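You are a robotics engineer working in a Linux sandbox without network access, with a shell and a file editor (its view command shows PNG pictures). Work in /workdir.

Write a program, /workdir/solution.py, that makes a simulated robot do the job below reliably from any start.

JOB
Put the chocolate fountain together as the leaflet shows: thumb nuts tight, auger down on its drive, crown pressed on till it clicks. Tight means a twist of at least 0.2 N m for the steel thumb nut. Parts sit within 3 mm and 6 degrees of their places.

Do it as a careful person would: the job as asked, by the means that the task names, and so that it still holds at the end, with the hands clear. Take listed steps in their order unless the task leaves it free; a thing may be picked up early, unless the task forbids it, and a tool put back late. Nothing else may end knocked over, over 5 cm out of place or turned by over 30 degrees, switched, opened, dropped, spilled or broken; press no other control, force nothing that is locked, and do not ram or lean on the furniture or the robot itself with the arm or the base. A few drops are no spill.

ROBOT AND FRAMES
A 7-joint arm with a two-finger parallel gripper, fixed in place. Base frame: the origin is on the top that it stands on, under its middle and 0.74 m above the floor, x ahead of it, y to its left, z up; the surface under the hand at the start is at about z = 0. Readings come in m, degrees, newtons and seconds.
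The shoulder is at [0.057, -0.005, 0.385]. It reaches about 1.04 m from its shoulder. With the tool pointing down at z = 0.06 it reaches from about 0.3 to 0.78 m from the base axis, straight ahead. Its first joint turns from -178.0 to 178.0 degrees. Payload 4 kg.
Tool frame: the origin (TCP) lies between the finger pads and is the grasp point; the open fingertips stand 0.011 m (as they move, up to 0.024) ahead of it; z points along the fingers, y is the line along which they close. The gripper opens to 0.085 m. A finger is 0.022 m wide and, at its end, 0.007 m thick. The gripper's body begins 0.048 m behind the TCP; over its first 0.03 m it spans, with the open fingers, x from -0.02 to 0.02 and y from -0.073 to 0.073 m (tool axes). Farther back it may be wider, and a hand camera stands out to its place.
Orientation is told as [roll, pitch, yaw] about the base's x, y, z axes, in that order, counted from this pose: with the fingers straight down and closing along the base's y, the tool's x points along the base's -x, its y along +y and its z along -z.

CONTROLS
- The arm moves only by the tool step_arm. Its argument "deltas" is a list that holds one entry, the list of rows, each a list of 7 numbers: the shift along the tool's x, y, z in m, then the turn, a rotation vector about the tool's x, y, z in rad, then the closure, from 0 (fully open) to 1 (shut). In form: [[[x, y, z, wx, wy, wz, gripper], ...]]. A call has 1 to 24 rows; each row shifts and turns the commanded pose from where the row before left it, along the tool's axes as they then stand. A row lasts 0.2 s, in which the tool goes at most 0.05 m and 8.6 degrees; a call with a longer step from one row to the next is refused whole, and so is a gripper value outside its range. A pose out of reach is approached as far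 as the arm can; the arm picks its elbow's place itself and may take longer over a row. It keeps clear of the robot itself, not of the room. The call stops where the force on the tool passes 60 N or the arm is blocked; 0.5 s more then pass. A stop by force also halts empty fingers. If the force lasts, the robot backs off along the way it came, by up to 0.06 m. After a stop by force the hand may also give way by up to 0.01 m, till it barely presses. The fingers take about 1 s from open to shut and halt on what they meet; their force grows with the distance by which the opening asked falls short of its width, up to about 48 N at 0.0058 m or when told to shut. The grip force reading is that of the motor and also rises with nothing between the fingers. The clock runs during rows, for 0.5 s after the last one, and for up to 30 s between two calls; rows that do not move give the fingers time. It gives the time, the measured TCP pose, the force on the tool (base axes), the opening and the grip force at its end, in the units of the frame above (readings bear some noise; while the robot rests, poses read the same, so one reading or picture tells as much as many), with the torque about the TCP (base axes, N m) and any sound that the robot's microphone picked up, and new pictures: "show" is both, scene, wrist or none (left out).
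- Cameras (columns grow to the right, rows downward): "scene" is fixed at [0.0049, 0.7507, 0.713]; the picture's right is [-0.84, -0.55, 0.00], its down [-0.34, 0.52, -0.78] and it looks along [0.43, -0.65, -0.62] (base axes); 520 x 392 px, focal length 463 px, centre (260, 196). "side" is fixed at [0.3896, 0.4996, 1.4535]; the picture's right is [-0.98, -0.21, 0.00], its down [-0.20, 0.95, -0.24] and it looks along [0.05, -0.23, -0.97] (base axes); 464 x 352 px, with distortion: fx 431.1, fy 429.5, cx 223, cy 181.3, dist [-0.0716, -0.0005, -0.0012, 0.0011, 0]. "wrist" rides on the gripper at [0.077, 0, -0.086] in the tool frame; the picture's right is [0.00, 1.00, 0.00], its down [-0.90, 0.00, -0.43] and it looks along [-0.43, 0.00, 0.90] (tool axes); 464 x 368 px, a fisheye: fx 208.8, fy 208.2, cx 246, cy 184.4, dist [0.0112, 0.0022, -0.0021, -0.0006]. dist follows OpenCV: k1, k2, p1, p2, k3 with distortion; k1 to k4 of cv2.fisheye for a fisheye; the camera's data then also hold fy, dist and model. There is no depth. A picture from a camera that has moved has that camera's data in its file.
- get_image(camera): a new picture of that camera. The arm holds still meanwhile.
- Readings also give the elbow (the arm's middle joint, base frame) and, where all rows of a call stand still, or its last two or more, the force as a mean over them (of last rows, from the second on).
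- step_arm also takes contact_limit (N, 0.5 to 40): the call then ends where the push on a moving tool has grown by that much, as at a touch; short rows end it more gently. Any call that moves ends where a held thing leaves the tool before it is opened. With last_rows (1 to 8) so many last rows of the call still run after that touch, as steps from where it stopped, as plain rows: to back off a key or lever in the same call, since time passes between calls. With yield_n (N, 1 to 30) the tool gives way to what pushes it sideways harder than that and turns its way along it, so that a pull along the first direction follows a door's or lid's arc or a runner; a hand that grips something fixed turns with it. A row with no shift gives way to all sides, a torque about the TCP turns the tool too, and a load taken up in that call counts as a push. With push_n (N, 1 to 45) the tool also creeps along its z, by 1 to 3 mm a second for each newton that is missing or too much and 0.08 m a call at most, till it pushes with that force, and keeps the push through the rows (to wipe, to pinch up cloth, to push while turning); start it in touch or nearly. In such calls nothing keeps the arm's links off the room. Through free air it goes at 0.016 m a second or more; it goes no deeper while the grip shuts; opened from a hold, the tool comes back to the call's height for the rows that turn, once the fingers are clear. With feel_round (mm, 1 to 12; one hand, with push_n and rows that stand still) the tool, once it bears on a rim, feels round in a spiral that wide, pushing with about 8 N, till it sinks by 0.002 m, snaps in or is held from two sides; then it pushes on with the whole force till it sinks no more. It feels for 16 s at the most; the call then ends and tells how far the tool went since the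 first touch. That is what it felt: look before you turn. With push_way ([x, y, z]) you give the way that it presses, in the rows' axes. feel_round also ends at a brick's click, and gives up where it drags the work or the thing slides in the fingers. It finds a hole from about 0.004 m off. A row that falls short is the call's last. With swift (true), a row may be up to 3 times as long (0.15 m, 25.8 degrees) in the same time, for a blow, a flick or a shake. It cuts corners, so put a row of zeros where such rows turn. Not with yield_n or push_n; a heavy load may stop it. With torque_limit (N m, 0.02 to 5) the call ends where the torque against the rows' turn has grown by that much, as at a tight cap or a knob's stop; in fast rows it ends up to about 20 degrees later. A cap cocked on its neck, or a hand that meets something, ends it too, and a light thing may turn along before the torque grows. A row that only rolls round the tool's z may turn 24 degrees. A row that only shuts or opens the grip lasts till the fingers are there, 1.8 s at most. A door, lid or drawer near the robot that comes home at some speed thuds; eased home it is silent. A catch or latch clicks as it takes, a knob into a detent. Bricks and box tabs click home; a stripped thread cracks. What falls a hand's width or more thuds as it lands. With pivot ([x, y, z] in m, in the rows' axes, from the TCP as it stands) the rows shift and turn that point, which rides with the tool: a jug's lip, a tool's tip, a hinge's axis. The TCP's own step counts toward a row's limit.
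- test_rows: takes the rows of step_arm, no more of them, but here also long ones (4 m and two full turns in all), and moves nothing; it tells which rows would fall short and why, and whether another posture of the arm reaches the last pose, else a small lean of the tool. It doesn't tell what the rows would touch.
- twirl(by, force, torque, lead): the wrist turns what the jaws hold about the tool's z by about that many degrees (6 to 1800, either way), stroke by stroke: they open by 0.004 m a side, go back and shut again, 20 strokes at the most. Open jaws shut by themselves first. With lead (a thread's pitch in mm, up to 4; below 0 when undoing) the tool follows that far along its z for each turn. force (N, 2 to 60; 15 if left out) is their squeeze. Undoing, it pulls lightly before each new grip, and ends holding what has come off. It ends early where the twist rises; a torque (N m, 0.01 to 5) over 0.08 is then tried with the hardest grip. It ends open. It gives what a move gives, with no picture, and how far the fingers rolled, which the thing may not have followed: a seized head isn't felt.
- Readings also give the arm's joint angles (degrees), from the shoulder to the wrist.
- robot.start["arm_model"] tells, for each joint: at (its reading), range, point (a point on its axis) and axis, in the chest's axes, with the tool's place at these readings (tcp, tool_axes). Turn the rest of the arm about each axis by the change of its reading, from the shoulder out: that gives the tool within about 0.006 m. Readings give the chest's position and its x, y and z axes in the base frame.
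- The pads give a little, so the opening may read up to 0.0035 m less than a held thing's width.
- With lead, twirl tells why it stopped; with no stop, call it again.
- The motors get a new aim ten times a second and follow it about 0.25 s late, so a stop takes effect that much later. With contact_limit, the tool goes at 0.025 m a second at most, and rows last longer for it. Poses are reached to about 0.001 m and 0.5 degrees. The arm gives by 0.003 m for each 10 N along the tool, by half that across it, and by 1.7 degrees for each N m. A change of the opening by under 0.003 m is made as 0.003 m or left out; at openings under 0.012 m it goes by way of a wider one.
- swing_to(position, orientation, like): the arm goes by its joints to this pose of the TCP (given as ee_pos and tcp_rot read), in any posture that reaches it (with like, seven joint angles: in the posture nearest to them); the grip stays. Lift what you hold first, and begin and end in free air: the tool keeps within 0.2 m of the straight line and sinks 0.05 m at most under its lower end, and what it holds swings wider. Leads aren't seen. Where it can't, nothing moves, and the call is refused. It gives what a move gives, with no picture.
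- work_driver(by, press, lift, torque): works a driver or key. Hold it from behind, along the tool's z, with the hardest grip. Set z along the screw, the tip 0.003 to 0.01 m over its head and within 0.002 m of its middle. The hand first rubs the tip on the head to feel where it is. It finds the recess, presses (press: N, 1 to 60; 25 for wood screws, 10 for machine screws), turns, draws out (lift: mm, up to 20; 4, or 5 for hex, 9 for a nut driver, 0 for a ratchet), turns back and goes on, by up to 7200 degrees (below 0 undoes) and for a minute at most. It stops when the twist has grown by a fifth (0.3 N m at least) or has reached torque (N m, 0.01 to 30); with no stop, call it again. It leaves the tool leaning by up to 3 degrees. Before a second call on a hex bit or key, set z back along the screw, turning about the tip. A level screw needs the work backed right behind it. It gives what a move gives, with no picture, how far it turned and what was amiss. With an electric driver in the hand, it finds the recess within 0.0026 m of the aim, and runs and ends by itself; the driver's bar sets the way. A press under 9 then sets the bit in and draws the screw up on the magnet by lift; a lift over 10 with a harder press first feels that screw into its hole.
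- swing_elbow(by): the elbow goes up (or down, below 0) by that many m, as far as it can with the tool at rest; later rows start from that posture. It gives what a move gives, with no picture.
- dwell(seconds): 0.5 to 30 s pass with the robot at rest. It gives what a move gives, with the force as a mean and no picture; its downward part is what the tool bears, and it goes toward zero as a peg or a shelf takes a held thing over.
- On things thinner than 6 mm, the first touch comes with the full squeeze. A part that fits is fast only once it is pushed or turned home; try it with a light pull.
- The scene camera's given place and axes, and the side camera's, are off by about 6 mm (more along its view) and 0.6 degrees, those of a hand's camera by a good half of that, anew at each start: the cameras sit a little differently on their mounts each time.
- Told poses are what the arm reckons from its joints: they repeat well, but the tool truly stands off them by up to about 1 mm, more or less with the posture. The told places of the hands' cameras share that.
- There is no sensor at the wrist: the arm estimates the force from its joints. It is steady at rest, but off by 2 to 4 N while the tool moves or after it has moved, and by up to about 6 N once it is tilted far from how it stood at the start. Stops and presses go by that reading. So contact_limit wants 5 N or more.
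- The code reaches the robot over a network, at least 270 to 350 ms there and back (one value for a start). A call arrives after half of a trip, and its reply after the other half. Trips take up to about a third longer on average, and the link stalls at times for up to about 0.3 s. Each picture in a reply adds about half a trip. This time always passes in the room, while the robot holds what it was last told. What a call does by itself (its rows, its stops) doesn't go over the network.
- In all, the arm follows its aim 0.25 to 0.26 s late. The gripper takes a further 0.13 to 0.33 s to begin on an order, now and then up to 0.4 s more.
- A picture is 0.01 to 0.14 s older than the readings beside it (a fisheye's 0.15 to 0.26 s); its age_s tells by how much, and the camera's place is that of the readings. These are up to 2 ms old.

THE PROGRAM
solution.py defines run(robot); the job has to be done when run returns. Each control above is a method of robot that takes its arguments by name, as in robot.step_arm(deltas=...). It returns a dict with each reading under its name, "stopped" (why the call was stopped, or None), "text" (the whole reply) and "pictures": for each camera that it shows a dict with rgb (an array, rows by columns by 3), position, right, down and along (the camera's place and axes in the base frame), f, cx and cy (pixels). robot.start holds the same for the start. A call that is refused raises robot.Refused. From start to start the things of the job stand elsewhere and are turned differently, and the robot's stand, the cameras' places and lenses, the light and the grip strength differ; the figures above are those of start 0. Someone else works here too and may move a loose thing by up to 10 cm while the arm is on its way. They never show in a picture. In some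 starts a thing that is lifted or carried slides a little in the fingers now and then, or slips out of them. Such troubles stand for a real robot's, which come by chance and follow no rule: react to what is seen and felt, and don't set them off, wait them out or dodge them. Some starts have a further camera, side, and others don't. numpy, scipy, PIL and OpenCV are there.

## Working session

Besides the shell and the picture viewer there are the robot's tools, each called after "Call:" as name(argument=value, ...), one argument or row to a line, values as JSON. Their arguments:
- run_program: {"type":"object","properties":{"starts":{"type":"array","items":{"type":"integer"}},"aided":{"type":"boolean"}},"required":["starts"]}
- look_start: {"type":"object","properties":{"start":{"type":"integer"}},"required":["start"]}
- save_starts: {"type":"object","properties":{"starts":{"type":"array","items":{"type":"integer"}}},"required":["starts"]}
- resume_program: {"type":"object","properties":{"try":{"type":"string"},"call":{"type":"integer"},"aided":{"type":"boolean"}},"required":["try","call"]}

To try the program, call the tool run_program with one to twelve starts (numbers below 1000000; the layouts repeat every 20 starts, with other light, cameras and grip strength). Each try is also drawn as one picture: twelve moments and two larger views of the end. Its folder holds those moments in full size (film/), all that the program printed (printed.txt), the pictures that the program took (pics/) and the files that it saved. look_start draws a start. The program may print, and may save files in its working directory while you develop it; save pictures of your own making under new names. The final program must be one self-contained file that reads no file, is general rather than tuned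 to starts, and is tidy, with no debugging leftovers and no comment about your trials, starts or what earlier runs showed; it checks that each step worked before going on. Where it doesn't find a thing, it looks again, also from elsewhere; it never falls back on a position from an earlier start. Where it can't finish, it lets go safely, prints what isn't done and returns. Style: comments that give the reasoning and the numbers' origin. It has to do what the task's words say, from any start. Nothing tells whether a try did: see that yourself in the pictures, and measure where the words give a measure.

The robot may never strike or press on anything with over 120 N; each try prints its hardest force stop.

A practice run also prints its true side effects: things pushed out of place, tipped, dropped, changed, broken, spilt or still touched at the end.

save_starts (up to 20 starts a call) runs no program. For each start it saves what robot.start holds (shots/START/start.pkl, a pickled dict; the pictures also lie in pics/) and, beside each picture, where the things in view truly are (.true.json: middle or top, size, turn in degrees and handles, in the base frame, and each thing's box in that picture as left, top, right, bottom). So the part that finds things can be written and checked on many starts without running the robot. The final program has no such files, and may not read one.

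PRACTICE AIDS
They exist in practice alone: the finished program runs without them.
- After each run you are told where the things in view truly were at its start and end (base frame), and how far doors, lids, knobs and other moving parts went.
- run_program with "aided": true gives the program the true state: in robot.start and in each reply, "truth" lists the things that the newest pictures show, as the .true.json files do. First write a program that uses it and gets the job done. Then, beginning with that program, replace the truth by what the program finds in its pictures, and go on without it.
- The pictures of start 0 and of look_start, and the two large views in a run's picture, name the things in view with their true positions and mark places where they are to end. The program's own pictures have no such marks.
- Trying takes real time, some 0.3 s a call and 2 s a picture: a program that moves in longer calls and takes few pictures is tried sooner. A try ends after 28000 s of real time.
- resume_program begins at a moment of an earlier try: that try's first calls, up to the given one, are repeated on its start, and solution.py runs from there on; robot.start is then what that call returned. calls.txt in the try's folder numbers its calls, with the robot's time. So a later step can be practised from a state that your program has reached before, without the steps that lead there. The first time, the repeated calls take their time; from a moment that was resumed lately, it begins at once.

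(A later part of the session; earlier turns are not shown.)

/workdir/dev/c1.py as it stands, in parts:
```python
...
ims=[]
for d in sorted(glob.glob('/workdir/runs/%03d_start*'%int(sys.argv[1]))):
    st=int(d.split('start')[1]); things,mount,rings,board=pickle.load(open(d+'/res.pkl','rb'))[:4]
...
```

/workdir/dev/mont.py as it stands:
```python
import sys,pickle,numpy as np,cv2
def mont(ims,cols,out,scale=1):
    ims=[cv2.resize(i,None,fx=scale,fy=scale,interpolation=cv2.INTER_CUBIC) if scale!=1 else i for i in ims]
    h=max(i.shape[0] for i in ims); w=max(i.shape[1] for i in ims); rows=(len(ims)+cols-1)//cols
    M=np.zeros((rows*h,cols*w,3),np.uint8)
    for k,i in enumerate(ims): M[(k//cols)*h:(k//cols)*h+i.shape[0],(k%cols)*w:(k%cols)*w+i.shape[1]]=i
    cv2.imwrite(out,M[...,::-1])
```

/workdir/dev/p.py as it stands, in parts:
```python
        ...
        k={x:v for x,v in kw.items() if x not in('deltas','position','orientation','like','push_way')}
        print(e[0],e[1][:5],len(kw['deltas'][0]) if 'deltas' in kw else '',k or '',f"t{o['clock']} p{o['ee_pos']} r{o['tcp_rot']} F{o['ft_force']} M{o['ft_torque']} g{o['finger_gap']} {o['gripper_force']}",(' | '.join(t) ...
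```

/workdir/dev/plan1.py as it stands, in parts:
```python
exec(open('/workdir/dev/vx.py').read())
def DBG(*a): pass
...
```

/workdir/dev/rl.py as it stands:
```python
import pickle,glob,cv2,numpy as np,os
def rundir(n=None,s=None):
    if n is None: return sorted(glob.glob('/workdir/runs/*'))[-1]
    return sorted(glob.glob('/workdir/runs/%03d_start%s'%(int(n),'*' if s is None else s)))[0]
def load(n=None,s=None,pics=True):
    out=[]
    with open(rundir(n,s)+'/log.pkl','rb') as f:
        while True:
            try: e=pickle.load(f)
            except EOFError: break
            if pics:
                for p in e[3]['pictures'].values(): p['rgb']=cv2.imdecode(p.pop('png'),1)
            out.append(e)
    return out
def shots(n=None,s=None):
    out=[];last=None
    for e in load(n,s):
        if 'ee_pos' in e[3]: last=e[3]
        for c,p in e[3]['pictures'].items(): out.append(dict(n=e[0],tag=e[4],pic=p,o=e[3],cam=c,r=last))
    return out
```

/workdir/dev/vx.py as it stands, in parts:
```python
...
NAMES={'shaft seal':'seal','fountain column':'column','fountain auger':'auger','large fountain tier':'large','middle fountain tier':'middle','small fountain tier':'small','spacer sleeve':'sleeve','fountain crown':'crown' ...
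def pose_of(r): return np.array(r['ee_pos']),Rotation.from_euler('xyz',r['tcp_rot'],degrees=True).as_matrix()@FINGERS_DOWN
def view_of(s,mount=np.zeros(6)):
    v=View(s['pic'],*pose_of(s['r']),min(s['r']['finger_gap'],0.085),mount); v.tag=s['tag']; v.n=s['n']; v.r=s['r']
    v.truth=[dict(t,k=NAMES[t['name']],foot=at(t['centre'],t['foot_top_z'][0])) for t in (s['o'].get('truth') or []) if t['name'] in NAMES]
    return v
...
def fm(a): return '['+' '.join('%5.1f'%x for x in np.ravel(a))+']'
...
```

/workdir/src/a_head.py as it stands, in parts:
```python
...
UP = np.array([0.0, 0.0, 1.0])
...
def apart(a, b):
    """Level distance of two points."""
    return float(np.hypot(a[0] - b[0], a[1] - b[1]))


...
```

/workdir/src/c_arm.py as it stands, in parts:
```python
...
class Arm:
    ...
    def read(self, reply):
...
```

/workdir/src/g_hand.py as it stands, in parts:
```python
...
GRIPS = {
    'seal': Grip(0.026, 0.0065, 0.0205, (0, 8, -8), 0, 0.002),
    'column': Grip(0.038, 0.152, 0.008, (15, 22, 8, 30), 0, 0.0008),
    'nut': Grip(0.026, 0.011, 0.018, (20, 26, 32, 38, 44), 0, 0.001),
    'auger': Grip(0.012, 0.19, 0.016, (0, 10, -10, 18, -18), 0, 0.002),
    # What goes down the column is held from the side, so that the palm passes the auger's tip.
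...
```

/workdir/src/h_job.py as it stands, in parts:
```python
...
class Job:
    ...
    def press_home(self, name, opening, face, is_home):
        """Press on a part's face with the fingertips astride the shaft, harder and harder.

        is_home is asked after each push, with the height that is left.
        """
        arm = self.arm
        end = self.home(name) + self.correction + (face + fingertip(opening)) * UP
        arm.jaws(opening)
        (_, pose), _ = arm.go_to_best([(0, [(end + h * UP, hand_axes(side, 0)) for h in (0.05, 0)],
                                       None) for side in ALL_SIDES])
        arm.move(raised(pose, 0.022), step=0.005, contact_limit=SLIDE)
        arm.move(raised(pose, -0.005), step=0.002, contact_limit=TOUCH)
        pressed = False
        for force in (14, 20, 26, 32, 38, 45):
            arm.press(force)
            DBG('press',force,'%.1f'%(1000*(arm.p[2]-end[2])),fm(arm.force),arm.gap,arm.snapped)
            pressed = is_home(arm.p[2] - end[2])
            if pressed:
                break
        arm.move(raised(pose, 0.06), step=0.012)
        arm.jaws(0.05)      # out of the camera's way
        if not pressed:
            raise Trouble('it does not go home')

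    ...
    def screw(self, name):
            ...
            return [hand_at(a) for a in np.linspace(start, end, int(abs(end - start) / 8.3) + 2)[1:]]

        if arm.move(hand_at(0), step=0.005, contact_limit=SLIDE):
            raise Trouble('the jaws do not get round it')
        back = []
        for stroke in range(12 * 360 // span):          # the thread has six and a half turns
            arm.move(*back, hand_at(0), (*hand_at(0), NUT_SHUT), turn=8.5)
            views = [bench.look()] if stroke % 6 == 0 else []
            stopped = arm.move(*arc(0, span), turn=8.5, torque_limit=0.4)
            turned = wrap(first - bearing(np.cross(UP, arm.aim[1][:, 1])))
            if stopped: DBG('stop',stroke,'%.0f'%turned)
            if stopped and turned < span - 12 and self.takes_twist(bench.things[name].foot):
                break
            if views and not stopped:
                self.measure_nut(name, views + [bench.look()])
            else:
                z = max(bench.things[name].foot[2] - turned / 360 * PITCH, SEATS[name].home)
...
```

View /workdir/v/a.png

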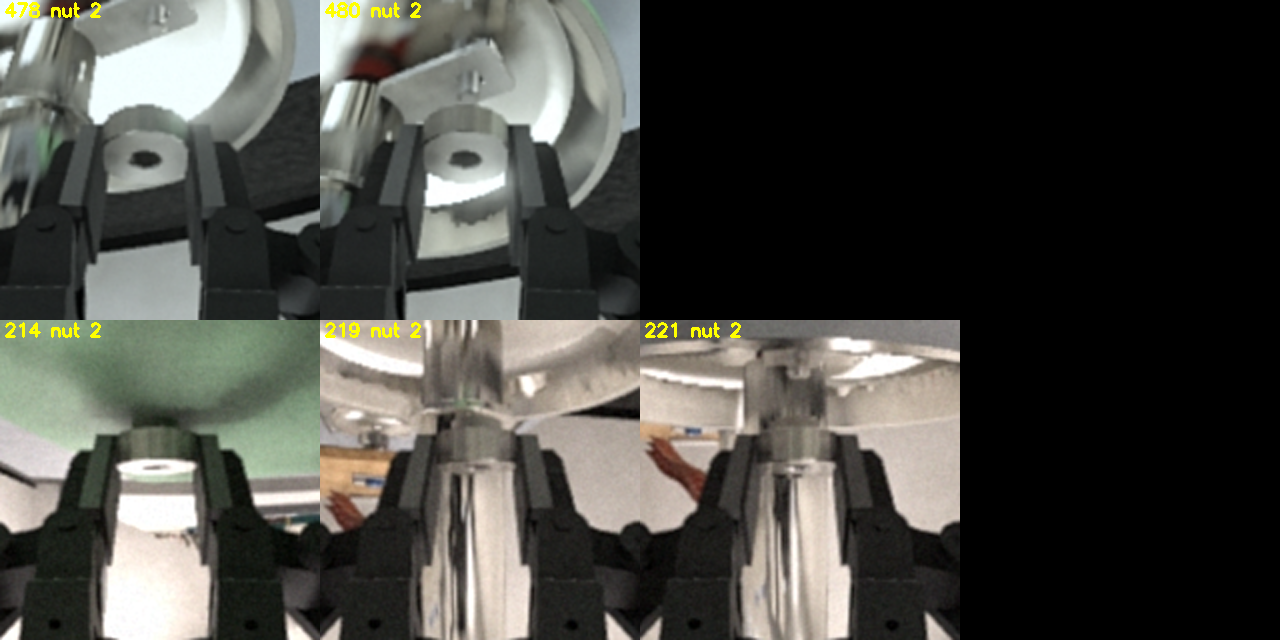

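```bash
cd /workdir
python3 - <<'E'
import glob,re,collections
S=collections.defaultdict(list);T=collections.defaultdict(list)
for f in sorted(glob.glob('/workdir/runs/020*/dbg.txt')):
    base=None;n=0
    for l in open(f):
        w=l.split(); 
        m=re.match(r'\d+ seen (\w+)( \d)? \[(.*)\] (.*)',l)
        if m: S[m[1]].append('%s/%s'%(m[3].split()[2],m[4][2:]))
        m=re.match(r'\d+ base \[(.*)\] ',l)
        if m: base='%.1f'%(sum(float(x)**2 for x in m[1].split())**.5)
        if w[1]=='enter': n+=1
        m=re.match(r'\d+ down (\w+)( \d)? stop (\S+)',l)
        if m and n: T[m[1]].append(f"{n}{'('+base+')' if base else ''}:{m[3]}"); n=0; base=None
for k in S: print('seen',k,' '.join(S[k]))
for k in T: print('tries',k,' '.join(T[k]))
E
cat > dev/slides.py <<'E'
exec(open('/workdir/dev/vx.py').read())
for d in sorted(glob.glob('/workdir/runs/%03d_start*'%int(sys.argv[1]))):
    st=int(d.split('start')[1]); ref=None; out=[]
    for e in load(sys.argv[1],st,False):
        o=e[3]; k=e[4].split()[0] if e[4] else ''
        if 'ee_pos' not in o or k not in GRIPS: continue
        p,ax=pose_of(o); held=abs(o['finger_gap']-GRIPS[k].width)<.004 and o['gripper_force']>15
        c=[t for t in o.get('truth') or [] if NAMES.get(t['name'])==k]
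        if not c: continue
        t=min(c,key=lambda t:np.linalg.norm(t['centre']-p))
        if ref is not None and not held:
            if o['stopped'] and 'left' in o['stopped']: out.append(f"{e[0]} {k} LOST handz {p[2]:.3f} -> tilt {t['tilt']} {1000*apart(t['centre'],p):.0f}mm")
            ref=None
        if held and ref is None and t['foot_top_z'][0]<.025: ref=(t['centre']-p)@ax; ax0=ax; up=ax.T@UP
        elif held and ref is not None and 'contact_limit' not in e[2] and 'torque_limit' not in e[2]:
            now=(t['centre']-p)@ax
            if np.linalg.norm(now-ref)>.0021: out.append(f"{e[0]} {k} tool{fm(1000*(now-ref))} down{1000*-(now-ref)@up:.1f} tilt {t['tilt']}/{np.degrees(np.arccos(min(1,(ax@up)[2]))):.0f}".replace('  ',' ')); ref=now
    print(st,'; '.join(out))
E
python3 dev/slides.py 20
```

```text
seen seal 0.0/56 -0.4/46 0.7/48 1.1/48 -0.5/50 -1.5/54 0.7/54 -0.3/52 -0.3/55 0.2/55 -0.2/49
seen column -2.1/42 1.8/38 -1.6/33 -1.5/40 -3.6/48 -2.7/39 -2.0/36 -2.7/40 -2.1/42 -1.5/42 -2.1/39
seen auger -0.4/72 0.8/72 -0.9/69 -0.6/59 -0.2/72 8.2/61 8.6/56 -0.4/73 0.1/70
seen large -6.5/23 0.7/16 0.1/22 -4.1/24 -8.4/24 -3.4/23 -1.9/22 -0.8/25 -6.9/24
seen sleeve -0.0/29 1.4/35 -1.7/28 0.7/32 0.3/28 0.8/35 -0.9/33 -0.1/27 -0.2/27 -1.0/29 -3.3/33 0.5/37 0.5/29 0.5/30
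seen middle -1.5/21 0.7/20 -0.3/23 -4.2/23 -2.9/25 -2.5/24 -2.9/23
seen small 5.4/31 7.9/38 3.8/31 7.6/36 7.0/40 5.8/37 7.9/41 6.4/32 5.9/37 5.8/34 7.1/35 5.4/33 7.6/42 7.0/34 8.4/39
seen nut 0.8/36 -1.5/08 0.8/43
seen crown 0.4/41
tries seal 1(0.4):4.6 1(0.9):6.4 1(0.3):4.8 1(0.2):4.5 1(0.7):6.3 1(0.4):4.7 1(0.2):4.8 1(0.3):13.3 1(0.2):6.9 1(0.5):13.7 1(0.1):10.1
tries column 1(0.4):0.2 1(2.4):0.1 1(0.3):0.2 1(0.4):1.3 1(0.4):1.1 12(0.4):0.8 2(0.5):-0.3 1(0.4):0.8 1(0.2):0.7 1(0.4):-0.4 1(0.3):0.7
tries nut 1(0.6):8.0 1(0.4):8.2 1(2.6):7.9 1(5.0):9.5 1(0.9):0.4 1(0.2):7.9 1(0.1):8.1 1(0.2):8.0 1(0.5):8.3 3(0.2):6.4 1(0.7):8.2 1(0.5):7.9 1(0.9):8.2 1(0.4):8.0 1(0.3):7.6 1(0.0):8.0 1(0.2):7.8 1(0.2):8.0 1(0.4):8.1 1(0.4):-2.5
tries auger 1:-0.1 1:7.1 1:7.5 1:7.0 1:7.3 1:8.9 1:8.2
tries large 1:-0.0 1:-0.0 1:-0.4 1:-1.4 1:0.2 1:-0.2 1:0.1
tries sleeve 1:0.4 1:0.0 1:0.1 1:0.3 1:0.2 1:0.1 1:0.4 1:-0.1 1:-0.1 1:0.1 1:-0.2 1:0.2 1:0.1 1:-0.3
tries middle 1:-0.0 1:0.2 1:0.1 3:-2.8 1:-0.2 1:0.0 1:-0.0
tries small 1:2.2 1:0.8 1:0.7 1:-0.3 1:0.1 1:6.6 1:0.5
tries crown 1:1.0
40 323 large LOST handz 0.109 -> tilt 0 11mm
42 
43 475 nut tool[ 3.0 -0.6 -0.3] down0.8 tilt 21/19; 476 nut tool[ 2.6  0.1  2.1] down2.8 tilt 2/0
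44 110 nut LOST handz 0.100 -> tilt 180 47mm
45 
46 
47 81 column tool[ 0.7 -0.1  3.7] down3.7 tilt 2/1; 131 column tool[ -2.2 -0.3  0.5] down-0.1 tilt 0/2; 152 nut tool[ 2.3 -0.3  2.7] down3.3 tilt 2/0
48 512 small tool[ 2.3  0.0  1.0] down-0.7 tilt 1/0
50 217 nut LOST handz 0.108 -> tilt 180 49mm
51 
52 
53 
```

```bash
cd /workdir && wc -l src/*.py dev/*.py && cat build.sh
```

```text
    81 src/a_head.py
   168 src/b_kin.py
   173 src/c_arm.py
   272 src/d_view.py
    46 src/e_parts.py
   223 src/f_bench.py
   232 src/g_hand.py
   313 src/h_job.py
    22 dev/c1.py
     1 dev/chk.py
   576 dev/cur.py
    25 dev/e1.py
    15 dev/e10.py
    20 dev/e2.py
    23 dev/e3.py
    22 dev/e4.py
    24 dev/e5.py
    23 dev/e6.py
    42 dev/e7.py
    16 dev/e8.py
    11 dev/e9.py
    18 dev/hook.py
   164 dev/j1.py
   137 dev/lib0.py
    10 dev/m1.py
    14 dev/m2.py
    16 dev/m3.py
     7 dev/mont.py
    10 dev/p.py
    34 dev/plan1.py
    17 dev/plan2.py
    14 dev/r.py
    20 dev/rl.py
    15 dev/show.py
    18 dev/slides.py
    15 dev/t1.py
    21 dev/t10.py
    12 dev/t11.py
    28 dev/t2.py
    21 dev/t2b.py
    29 dev/t3.py
    36 dev/t4.py
    11 dev/t5.py
    24 dev/t6.py
    30 dev/t7.py
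    21 dev/t8.py
    17 dev/t9.py
     9 dev/tt.py
    26 dev/vis.py
    26 dev/vx.py
  3148 total
#!/bin/sh
# usage: build.sh extra files...   (dev build) ; no args: final build
cd /workdir
cat src/*.py "$@" > solution.py
python3 -m py_compile solution.py
```

```bash
cd /workdir && cat src/a_head.py src/b_kin.py src/c_arm.py
```

```text
"""Put the chocolate fountain together in the leaflet's order.

Seal on the drive, column on the studs, two thumb nuts, auger, large tier, sleeve, middle
tier, sleeve, small tier, crown.  Every part is found with the hand camera just before it is
gripped and measured again in the hand beside its place.  Lengths are in m, angles in degrees.
"""
import itertools
from collections import namedtuple
from functools import cached_property

import cv2
import numpy as np
from scipy.ndimage import maximum_filter
from scipy.optimize import least_squares
from scipy.spatial.transform import Rotation

UP = np.array([0.0, 0.0, 1.0])
UPRIGHT = np.eye(3)
BOARD_TOP = 0.02


class Trouble(Exception):
    """A step did not work; it may be tried again."""


class Lost(Trouble):
    """The part has left the fingers."""


# ---------------------------------------------------------------------------- geometry

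def rot_z(deg):
    c, s = np.cos(np.radians(deg)), np.sin(np.radians(deg))
    return np.array([[c, -s, 0], [s, c, 0], [0, 0, 1]])


def rot_y(deg):
    c, s = np.cos(np.radians(deg)), np.sin(np.radians(deg))
    return np.array([[c, 0, s], [0, 1, 0], [-s, 0, c]])


def rot_of(vector):
    return Rotation.from_rotvec(vector).as_matrix()


def turn_of(matrix):
    return Rotation.from_matrix(matrix).as_rotvec()


def heading(deg):
    return rot_z(deg)[:, 0]


def bearing(v):
    return float(np.degrees(np.arctan2(v[1], v[0])))


def wrap(deg, period=360):
    return (deg + period / 2) % period - period / 2


def at(p, z):
    return np.array([p[0], p[1], z])


def apart(a, b):
    """Level distance of two points."""
    return float(np.hypot(a[0] - b[0], a[1] - b[1]))


FINGERS_DOWN = np.diag([-1.0, 1.0, -1.0])


def hand_axes(side, lean):
    """Tool axes with the camera on the bearing `side` and the jaws closing level.

    lean > 0 tips the hand toward the camera's side, lean < 0 brings the camera on top.
    """
    return rot_z(side + 180) @ FINGERS_DOWN @ rot_y(-lean)


# ---------------------------------------------------------------------------- the arm's shape

# Shoulder, link lengths and the links' side offsets: arm_model with all joints turned to zero.
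SHOULDER = np.array([0.06, 0.0, 0.3848])
UPPER_ARM, FOREARM, WRIST_TO_TCP = 0.4208, 0.3143, 0.3095
JOINT_LOW = np.array([-175, -126, -175, 2, -175, -117, -175])
JOINT_HIGH = np.array([175, 126, 175, 145, 175, 117, 175])
HALF_TURN = np.diag([-1.0, -1.0, 1.0])
CAMERA_IN_HAND = np.array([0.077, 0.0, -0.086])
WIDEST = 0.085


def forward(q):
    """TCP, tool axes, elbow and wrist at the joint angles q."""
    upper = rot_z(q[0]) @ rot_y(q[1])
    rolled = upper @ rot_z(-q[2])
    elbow = SHOULDER + upper @ [0, -0.0118, UPPER_ARM] + rolled @ [0, 0.0128, 0]
    fore = rolled @ rot_y(q[3])
    wrist = elbow + FOREARM * fore[:, 2]
    axes = fore @ rot_z(-q[4]) @ rot_y(q[5]) @ rot_z(-q[6]) @ HALF_TURN
    return wrist + WRIST_TO_TCP * axes[:, 2], axes, elbow, wrist


def inverse(p, axes, swivel, flip):
    """Joint angles for a pose (side offsets neglected), or None if it is out of reach.

    swivel turns the elbow away from its highest place; flip (+-1) is the wrist bend's sign.
    """
    reach = p - WRIST_TO_TCP * axes[:, 2] - SHOULDER
    d = np.linalg.norm(reach)
    bend = (d * d - UPPER_ARM ** 2 - FOREARM ** 2) / (2 * UPPER_ARM * FOREARM)
    if abs(bend) >= 1:
        return None
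    u = reach / d
    top = (UP - u * u[2]) / np.hypot(u[0], u[1])
    across = np.array([u[1], -u[0], 0]) / np.hypot(u[0], u[1])
    out = top * np.cos(np.radians(swivel)) + across * np.sin(np.radians(swivel))
    along = (d * d + UPPER_ARM ** 2 - FOREARM ** 2) / (2 * d)
    elbow = along * u + np.sqrt(UPPER_ARM ** 2 - along ** 2) * out
    sign = 1 if elbow[:2] @ reach[:2] > 0 else -1
    q1, q2 = bearing(sign * elbow), sign * np.degrees(np.arccos(elbow[2] / UPPER_ARM))
    upper = rot_z(q1) @ rot_y(q2)
    q3, q4 = -bearing(upper.T @ (reach - elbow)), np.degrees(np.arccos(bend))
    m = (upper @ rot_z(-q3) @ rot_y(q4)).T @ axes @ HALF_TURN
    q6 = flip * np.degrees(np.arccos(np.clip(m[2, 2], -1, 1)))
    return np.array([q1, q2, q3, q4, -bearing(flip * m[:, 2]), q6,
                     -bearing([-flip * m[2, 0], flip * m[2, 1]])])


def follow(q, p, axes):
    """The joint angles next to q that reach a nearby pose, as the arm's own rows find them."""
    q = np.array(q, float)
    for _ in range(40):
        p0, axes0 = forward(q)[:2]
        error = np.r_[p - p0, 0.3 * turn_of(axes @ axes0.T)]
        size = np.linalg.norm(error)
        if size < 3e-4:
            return q
        columns = []
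        for step in np.eye(7) * 0.01:
            p1, axes1 = forward(q + step)[:2]
            m = axes1 @ axes0.T
            columns.append(np.r_[p1 - p0, 0.3 * m[2, 1], 0.3 * m[0, 2], 0.3 * m[1, 0]] / 0.01)
        jac = np.array(columns).T
        change = jac.T @ np.linalg.solve(jac @ jac.T + 1e-8 * np.eye(6),
                                         error * min(1, 0.03 / size))
        q = np.clip(q + change, JOINT_LOW + 1, JOINT_HIGH - 1)
    return None


def joint_margin(q):
    """Degrees to the nearest joint stop; the elbow, which needs fewer, counts thrice."""
    room = np.minimum(q - JOINT_LOW, JOINT_HIGH - q)
    room[3] = min(3 * (JOINT_HIGH[3] - q[3]), q[3] - 10)
    return room.min()


def fingertip(opening):
    """How far the tips stand ahead of the TCP: 0.011 open, 0.024 shut, on a 0.057 link."""
    return 0.024 - 0.0573 + np.sqrt(0.0573 ** 2 - (opening / 2 - 0.006) ** 2)


def beads(a, b, radius):
    """Balls (x, y, z, radius) that fill the rod from a to b."""
    count = int(np.linalg.norm(np.subtract(b, a)) / max(radius, 0.006)) + 2
    return np.c_[np.linspace(a, b, count), np.full(count, radius)]


def hand_balls(opening):
    """The gripper as balls in the tool frame, after its outline in the scene camera."""
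    h, t = opening / 2, fingertip(opening)
    rods = []
    for sx, sy in itertools.product((-1, 1), repeat=2):
        for x, (y0, z0), (y1, z1), radius in (
                (0.008, (h + 0.003, t - 0.003), (h + 0.003, t - 0.035), 0.003),   # pad
                (0.004, (h + 0.008, t - 0.012), (h + 0.008, t - 0.040), 0.004),   # its back
                (0.008, (h + 0.007, t - 0.044), (h + 0.027, t - 0.050), 0.006),   # knuckle
                (0.007, (h + 0.027, t - 0.050), (0.064, -0.080), 0.007),          # outer link
                (0.014, (h + 0.007, t - 0.050), (0.013, -0.080), 0.006),          # inner link
                (0.011, (0.0, -0.054), (0.015, -0.054), 0.006),                   # palm
                (0.011, (0.015, -0.054), (0.038, -0.088), 0.006)):
            rods.append(beads((sx * x, sy * y0, z0), (sx * x, sy * y1, z1), radius))
    for y in (-0.014, 0, 0.014):                                  # the box opposite the camera
        rods.append(beads((-0.054, y, -0.090), (-0.054, y, -0.122), 0.004))
        rods.append(beads((-0.054, y, -0.090), (-0.036, y, -0.090), 0.004))
    rods.append([[*(0.028 * heading(a) - 0.114 * UP), 0.01] for a in range(0, 360, 30)])
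    rods.append(beads((0, 0, -0.135), (0, 0, -0.21), 0.040))      # body
    rods.append(beads((0, 0, -0.24), (0, 0, -0.31), 0.050))       # wrist
    rods.append(beads((0.04, 0, -0.128), (0.07, 0, -0.11), 0.008))
    rods.append([[0.084, 0, -0.103, 0.021]])                      # hand camera
    rods.append(beads((0.064, -0.03, -0.16), (0.064, 0.03, -0.16), 0.022))
    return np.vstack(rods)


def placed(balls, p, axes):
    return np.c_[p + balls[:, :3] @ axes.T, balls[:, 3]]


def link_balls(q):
    _, _, elbow, wrist = forward(q)
    return np.vstack([beads((SHOULDER + elbow) / 2, elbow, 0.055), beads(elbow, wrist, 0.05)])


class Room:
    """What the arm must keep clear of: upright rings, the table, the wall and the leaflet."""

    def __init__(self):
        # A ring is (x, y, inner radius, outer radius, bottom, top).  The robot's stand is a
        # plate 0.22 x 0.35 with a pole on one corner, and the arm's own foot.  The pole counts
        # twice as thick as it is, since swing_to keeps the links that far from it.
        self.rings = {'stand': [(0.01, y, 0, 0.115, 0, 0.105) for y in (-0.04, 0.03, 0.1)]
                      + [(0.09, y, 0, 0.04, 0, 0.105) for y in (-0.11, -0.04, 0.04, 0.11, 0.18)]
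                      + [(-0.06, 0.17, 0, 0.068, 0, 2.0), (0.06, 0, 0, 0.06, 0, 0.44)]}
        self.blocks = {}    # convex bodies: rows (normal, offset), the normals pointing out

    def clearance(self, balls, skip=()):
        p, radius = balls[:, :3], balls[:, 3]
        rings = np.array([r for name, own in self.rings.items() if name not in skip for r in own])
        rho = np.hypot(p[:, :1] - rings[:, 0], p[:, 1:2] - rings[:, 1])
        level = np.maximum(np.maximum(rings[:, 2] - rho, rho - rings[:, 3]), 0)
        upright = np.maximum(np.maximum(rings[:, 4] - p[:, 2:], p[:, 2:] - rings[:, 5]), 0)
        gap = np.hypot(level, upright).min(axis=1)
        if 'table' not in skip:
            gap = np.minimum(gap, p[:, 2])
        for name, faces in self.blocks.items():
            if name not in skip:
                gap = np.minimum(gap, (p @ faces[:, :3].T - faces[:, 3]).max(axis=1))
        return float((gap - radius).min())

    def postures(self, poses):
        """(cost, joint angles per pose) for every posture that follows the poses freely."""
        found = []
        for swivel, flip in itertools.product((0, 15, -15, 30, -30), (1, -1)):
            qs = [inverse(p, axes, swivel, flip) for p, axes in poses]
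            if any(q is None for q in qs):
                break
            margin = min(joint_margin(q) for q in qs)
            jump = max([np.abs(a - b).max() for a, b in zip(qs, qs[1:])], default=0)
            if margin < 7 or jump > 75:
                continue
            if min(self.clearance(link_balls(q)) for q in (qs[0], qs[-1])) < 0.03:
                continue
            # A nearly straight wrist makes small turns of the tool into large ones of joints.
            straight = max(0, 20 - min(abs(q[5]) for q in qs))
            found.append((0.6 * abs(swivel) + 2 * max(0, 30 - margin) + 3 * straight, qs))
        return found


# ---------------------------------------------------------------------------- moving

def travel_cost(q_from, q_to):
    change = np.abs(q_to - q_from)
    return 0.3 * change.max() + 0.08 * change.sum()


class Arm:
    """The robot's controls, with the commanded pose kept track of."""

    def __init__(self, robot, room):
        self.robot, self.room = robot, room
        self.snapped = False        # whether a snap has been heard
        self.read(robot.start)
        self.aim = (self.p, self.axes)
        self.opening = WIDEST       # as asked of the jaws
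        self.load = None            # balls of the held part, in the tool frame

    def read(self, reply):
        self.reply = reply
        self.p = np.array(reply['ee_pos'])
        self.axes = (Rotation.from_euler('xyz', reply['tcp_rot'], degrees=True).as_matrix()
                     @ FINGERS_DOWN)
        self.q = np.array(reply['joint angles'])
        self.gap = reply['finger_gap']
        self.force, self.torque = np.array(reply['ft_force']), np.array(reply['ft_torque'])
        self.snapped |= 'heard: snap' in reply['text']
        return reply['stopped']

    def judge(self, stopped, expected=False):
        """Turn a stop that was not asked for into an exception."""
        if stopped and 'left the tool' in stopped:
            raise Lost('the part slipped out of the fingers')
        if stopped and not expected:
            raise Trouble(stopped)

    def rows(self, poses, step, turn):
        """Rows through the poses, and the aim after each row.

        The robot takes rows to four decimals, so each row makes up for the rounding before it.
        A pose may carry a new opening as its third entry.
        """
        p, axes = self.aim
        rows, aims = [], []
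        for goal, goal_axes, *opening in poses:
            self.opening = opening[0] if opening else self.opening
            closure = round(float(np.clip(1 - self.opening / WIDEST, 0, 1)), 4)
            p0, axes0, spin = p, axes, turn_of(axes.T @ goal_axes)
            count = int(max(np.linalg.norm(goal - p) / step,
                            np.degrees(np.linalg.norm(spin)) / turn)) + 1
            for share in np.arange(1, count + 1) / count:
                shift = np.round(axes.T @ (p0 + share * (goal - p0) - p), 4)
                twist = np.round(turn_of(axes.T @ axes0 @ rot_of(share * spin)), 4)
                if opening and np.abs(shift).max() <= 1e-4 and np.abs(twist).max() <= 2e-4:
                    shift, twist = np.zeros(3), np.zeros(3)     # a still row waits for the jaws
                p, axes = p + axes @ shift, axes @ rot_of(twist)
                rows.append([*map(float, shift), *map(float, twist), closure])
                aims.append((p, axes))
        return rows, aims

    def move(self, *poses, step=0.035, turn=8.4, **options):
        """Go through the poses in straight lines; true if a limit that was asked for ended it."""
        rows, aims = self.rows(poses, step, turn)
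        for first in range(0, len(rows), 24):
            start = self.aim[0]
            stopped = self.read(self.robot.step_arm(deltas=[rows[first:first + 24]], **options))
            self.aim = aims[first:first + 24][-1]
            if stopped and "row's line" in stopped and 'contact_limit' in options:
                way = (self.aim[0] - start) / np.linalg.norm(self.aim[0] - start)
                self.aim = (start + way * (way @ (self.p - start)), self.aim[1])
            elif stopped or 'push_n' in options:
                self.aim = (self.p, self.axes)
            if stopped and 'left the tool' in stopped and self.load is None:
                # Nothing was carried: the fingers have only come off something.
                return self.move(poses[-1], step=step, turn=turn, **options)
            if stopped:
                self.judge(stopped, expected='asked' in stopped or 'push_n' in options)
                return True
        return False

    def press(self, force):
        """Push straight down with a force for a second and a half."""
        self.move(*[(*self.aim, self.opening)] * 8, push_n=force,
                  push_way=(-UP @ self.aim[1]).tolist())

    def shift(self, by, **options):
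        return self.move((self.aim[0] + by, self.aim[1]), **options)

    def jaws(self, opening):
        self.move((*self.aim, opening))

    def rest(self, seconds=0.5):
        self.judge(self.read(self.robot.dwell(seconds=seconds)))

    def balls(self):
        hand = hand_balls(min(self.gap, WIDEST))
        return hand if self.load is None else np.vstack([hand, self.load])

    def swing(self, q, pose=None):
        """Go by the joints to q, halving the way where swing_to finds it too crooked."""
        p, axes = pose or forward(q)[:2]
        orientation = Rotation.from_matrix(axes @ FINGERS_DOWN).as_euler('xyz', degrees=True)
        way = np.array([forward(s)[0] for s in np.linspace(self.q, q, 9)])
        crooked = (np.linalg.norm(way - np.linspace(way[0], way[-1], 9), axis=1).max() > 0.14
                   or way[:, 2].min() < min(way[0, 2], way[-1, 2]) - 0.035)
        if not crooked:
            try:
                stopped = self.read(self.robot.swing_to(
                    position=p.tolist(), orientation=orientation.tolist(), like=q.tolist()))
            except self.robot.Refused:
                if np.abs(q - self.q).max() < 20:   # plain rows pick the elbow's place freely
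                    self.move((p, axes))
                    return
            else:
                self.aim = (self.p, self.axes) if stopped else (p, axes)
                self.judge(stopped)
                return
        self.swing((self.q + q) / 2)
        self.swing(q, pose)

    def way_is_free(self, q_from, q_to, margin):
        balls = self.balls()
        count = int(np.abs(q_to - q_from).sum() / 8) + 3
        for q in np.linspace(q_from, q_to, count):
            body = np.vstack([placed(balls, *forward(q)[:2]), link_balls(q)])
            if self.room.clearance(body) < margin:
                return False
        return True

    def travel(self, pose, q):
        """Go to a pose in the posture q: up as far as the way needs, across, and down."""
        lifts = (0, 0.03, 0.06, 0.1, 0.15, 0.21, 0.28)
        starts = {h: follow(self.q, self.aim[0] + h * UP, self.aim[1]) for h in lifts}
        ends = {h: follow(q, pose[0] + h * UP, pose[1]) for h in lifts}
        # The margin covers what is not known exactly: places of things, and the swing's path.
        for margin in (0.025, 0.012):
            for a, b in sorted(itertools.product(lifts, lifts), key=lambda h: max(h) + sum(h)):
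                if starts[a] is None or ends[b] is None:
                    continue
                if self.way_is_free(starts[a], ends[b], margin):
                    if a:
                        self.shift(a * UP)
                    self.swing(ends[b], (pose[0] + b * UP, pose[1]))
                    if b:
                        self.move(pose)
                    return
        raise Trouble('found no free way for the arm')

    def choose(self, options, q_from=None):
        """The cheapest of options (cost, poses, anything) that the arm can follow.

        Returns (cost, joint angles per pose, poses, anything), or None.
        """
        q_from = self.q if q_from is None else q_from
        best = None
        for own, poses, rest in sorted(options, key=lambda option: option[0]):
            if best and own > best[0]:
                break
            for cost, qs in self.room.postures(poses):
                cost += own + travel_cost(q_from, qs[0])
                if not best or cost < best[0]:
                    best = (cost, qs, poses, rest)
        return best

    def go_to_best(self, options):
        """Travel to the first pose of the cheapest option; returns its poses and extras."""
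        best = self.choose(options)
        if not best:
            raise Trouble('out of the arm\'s reach')
        self.travel(best[2][0], best[1][0])
        return best[2], best[3]
```

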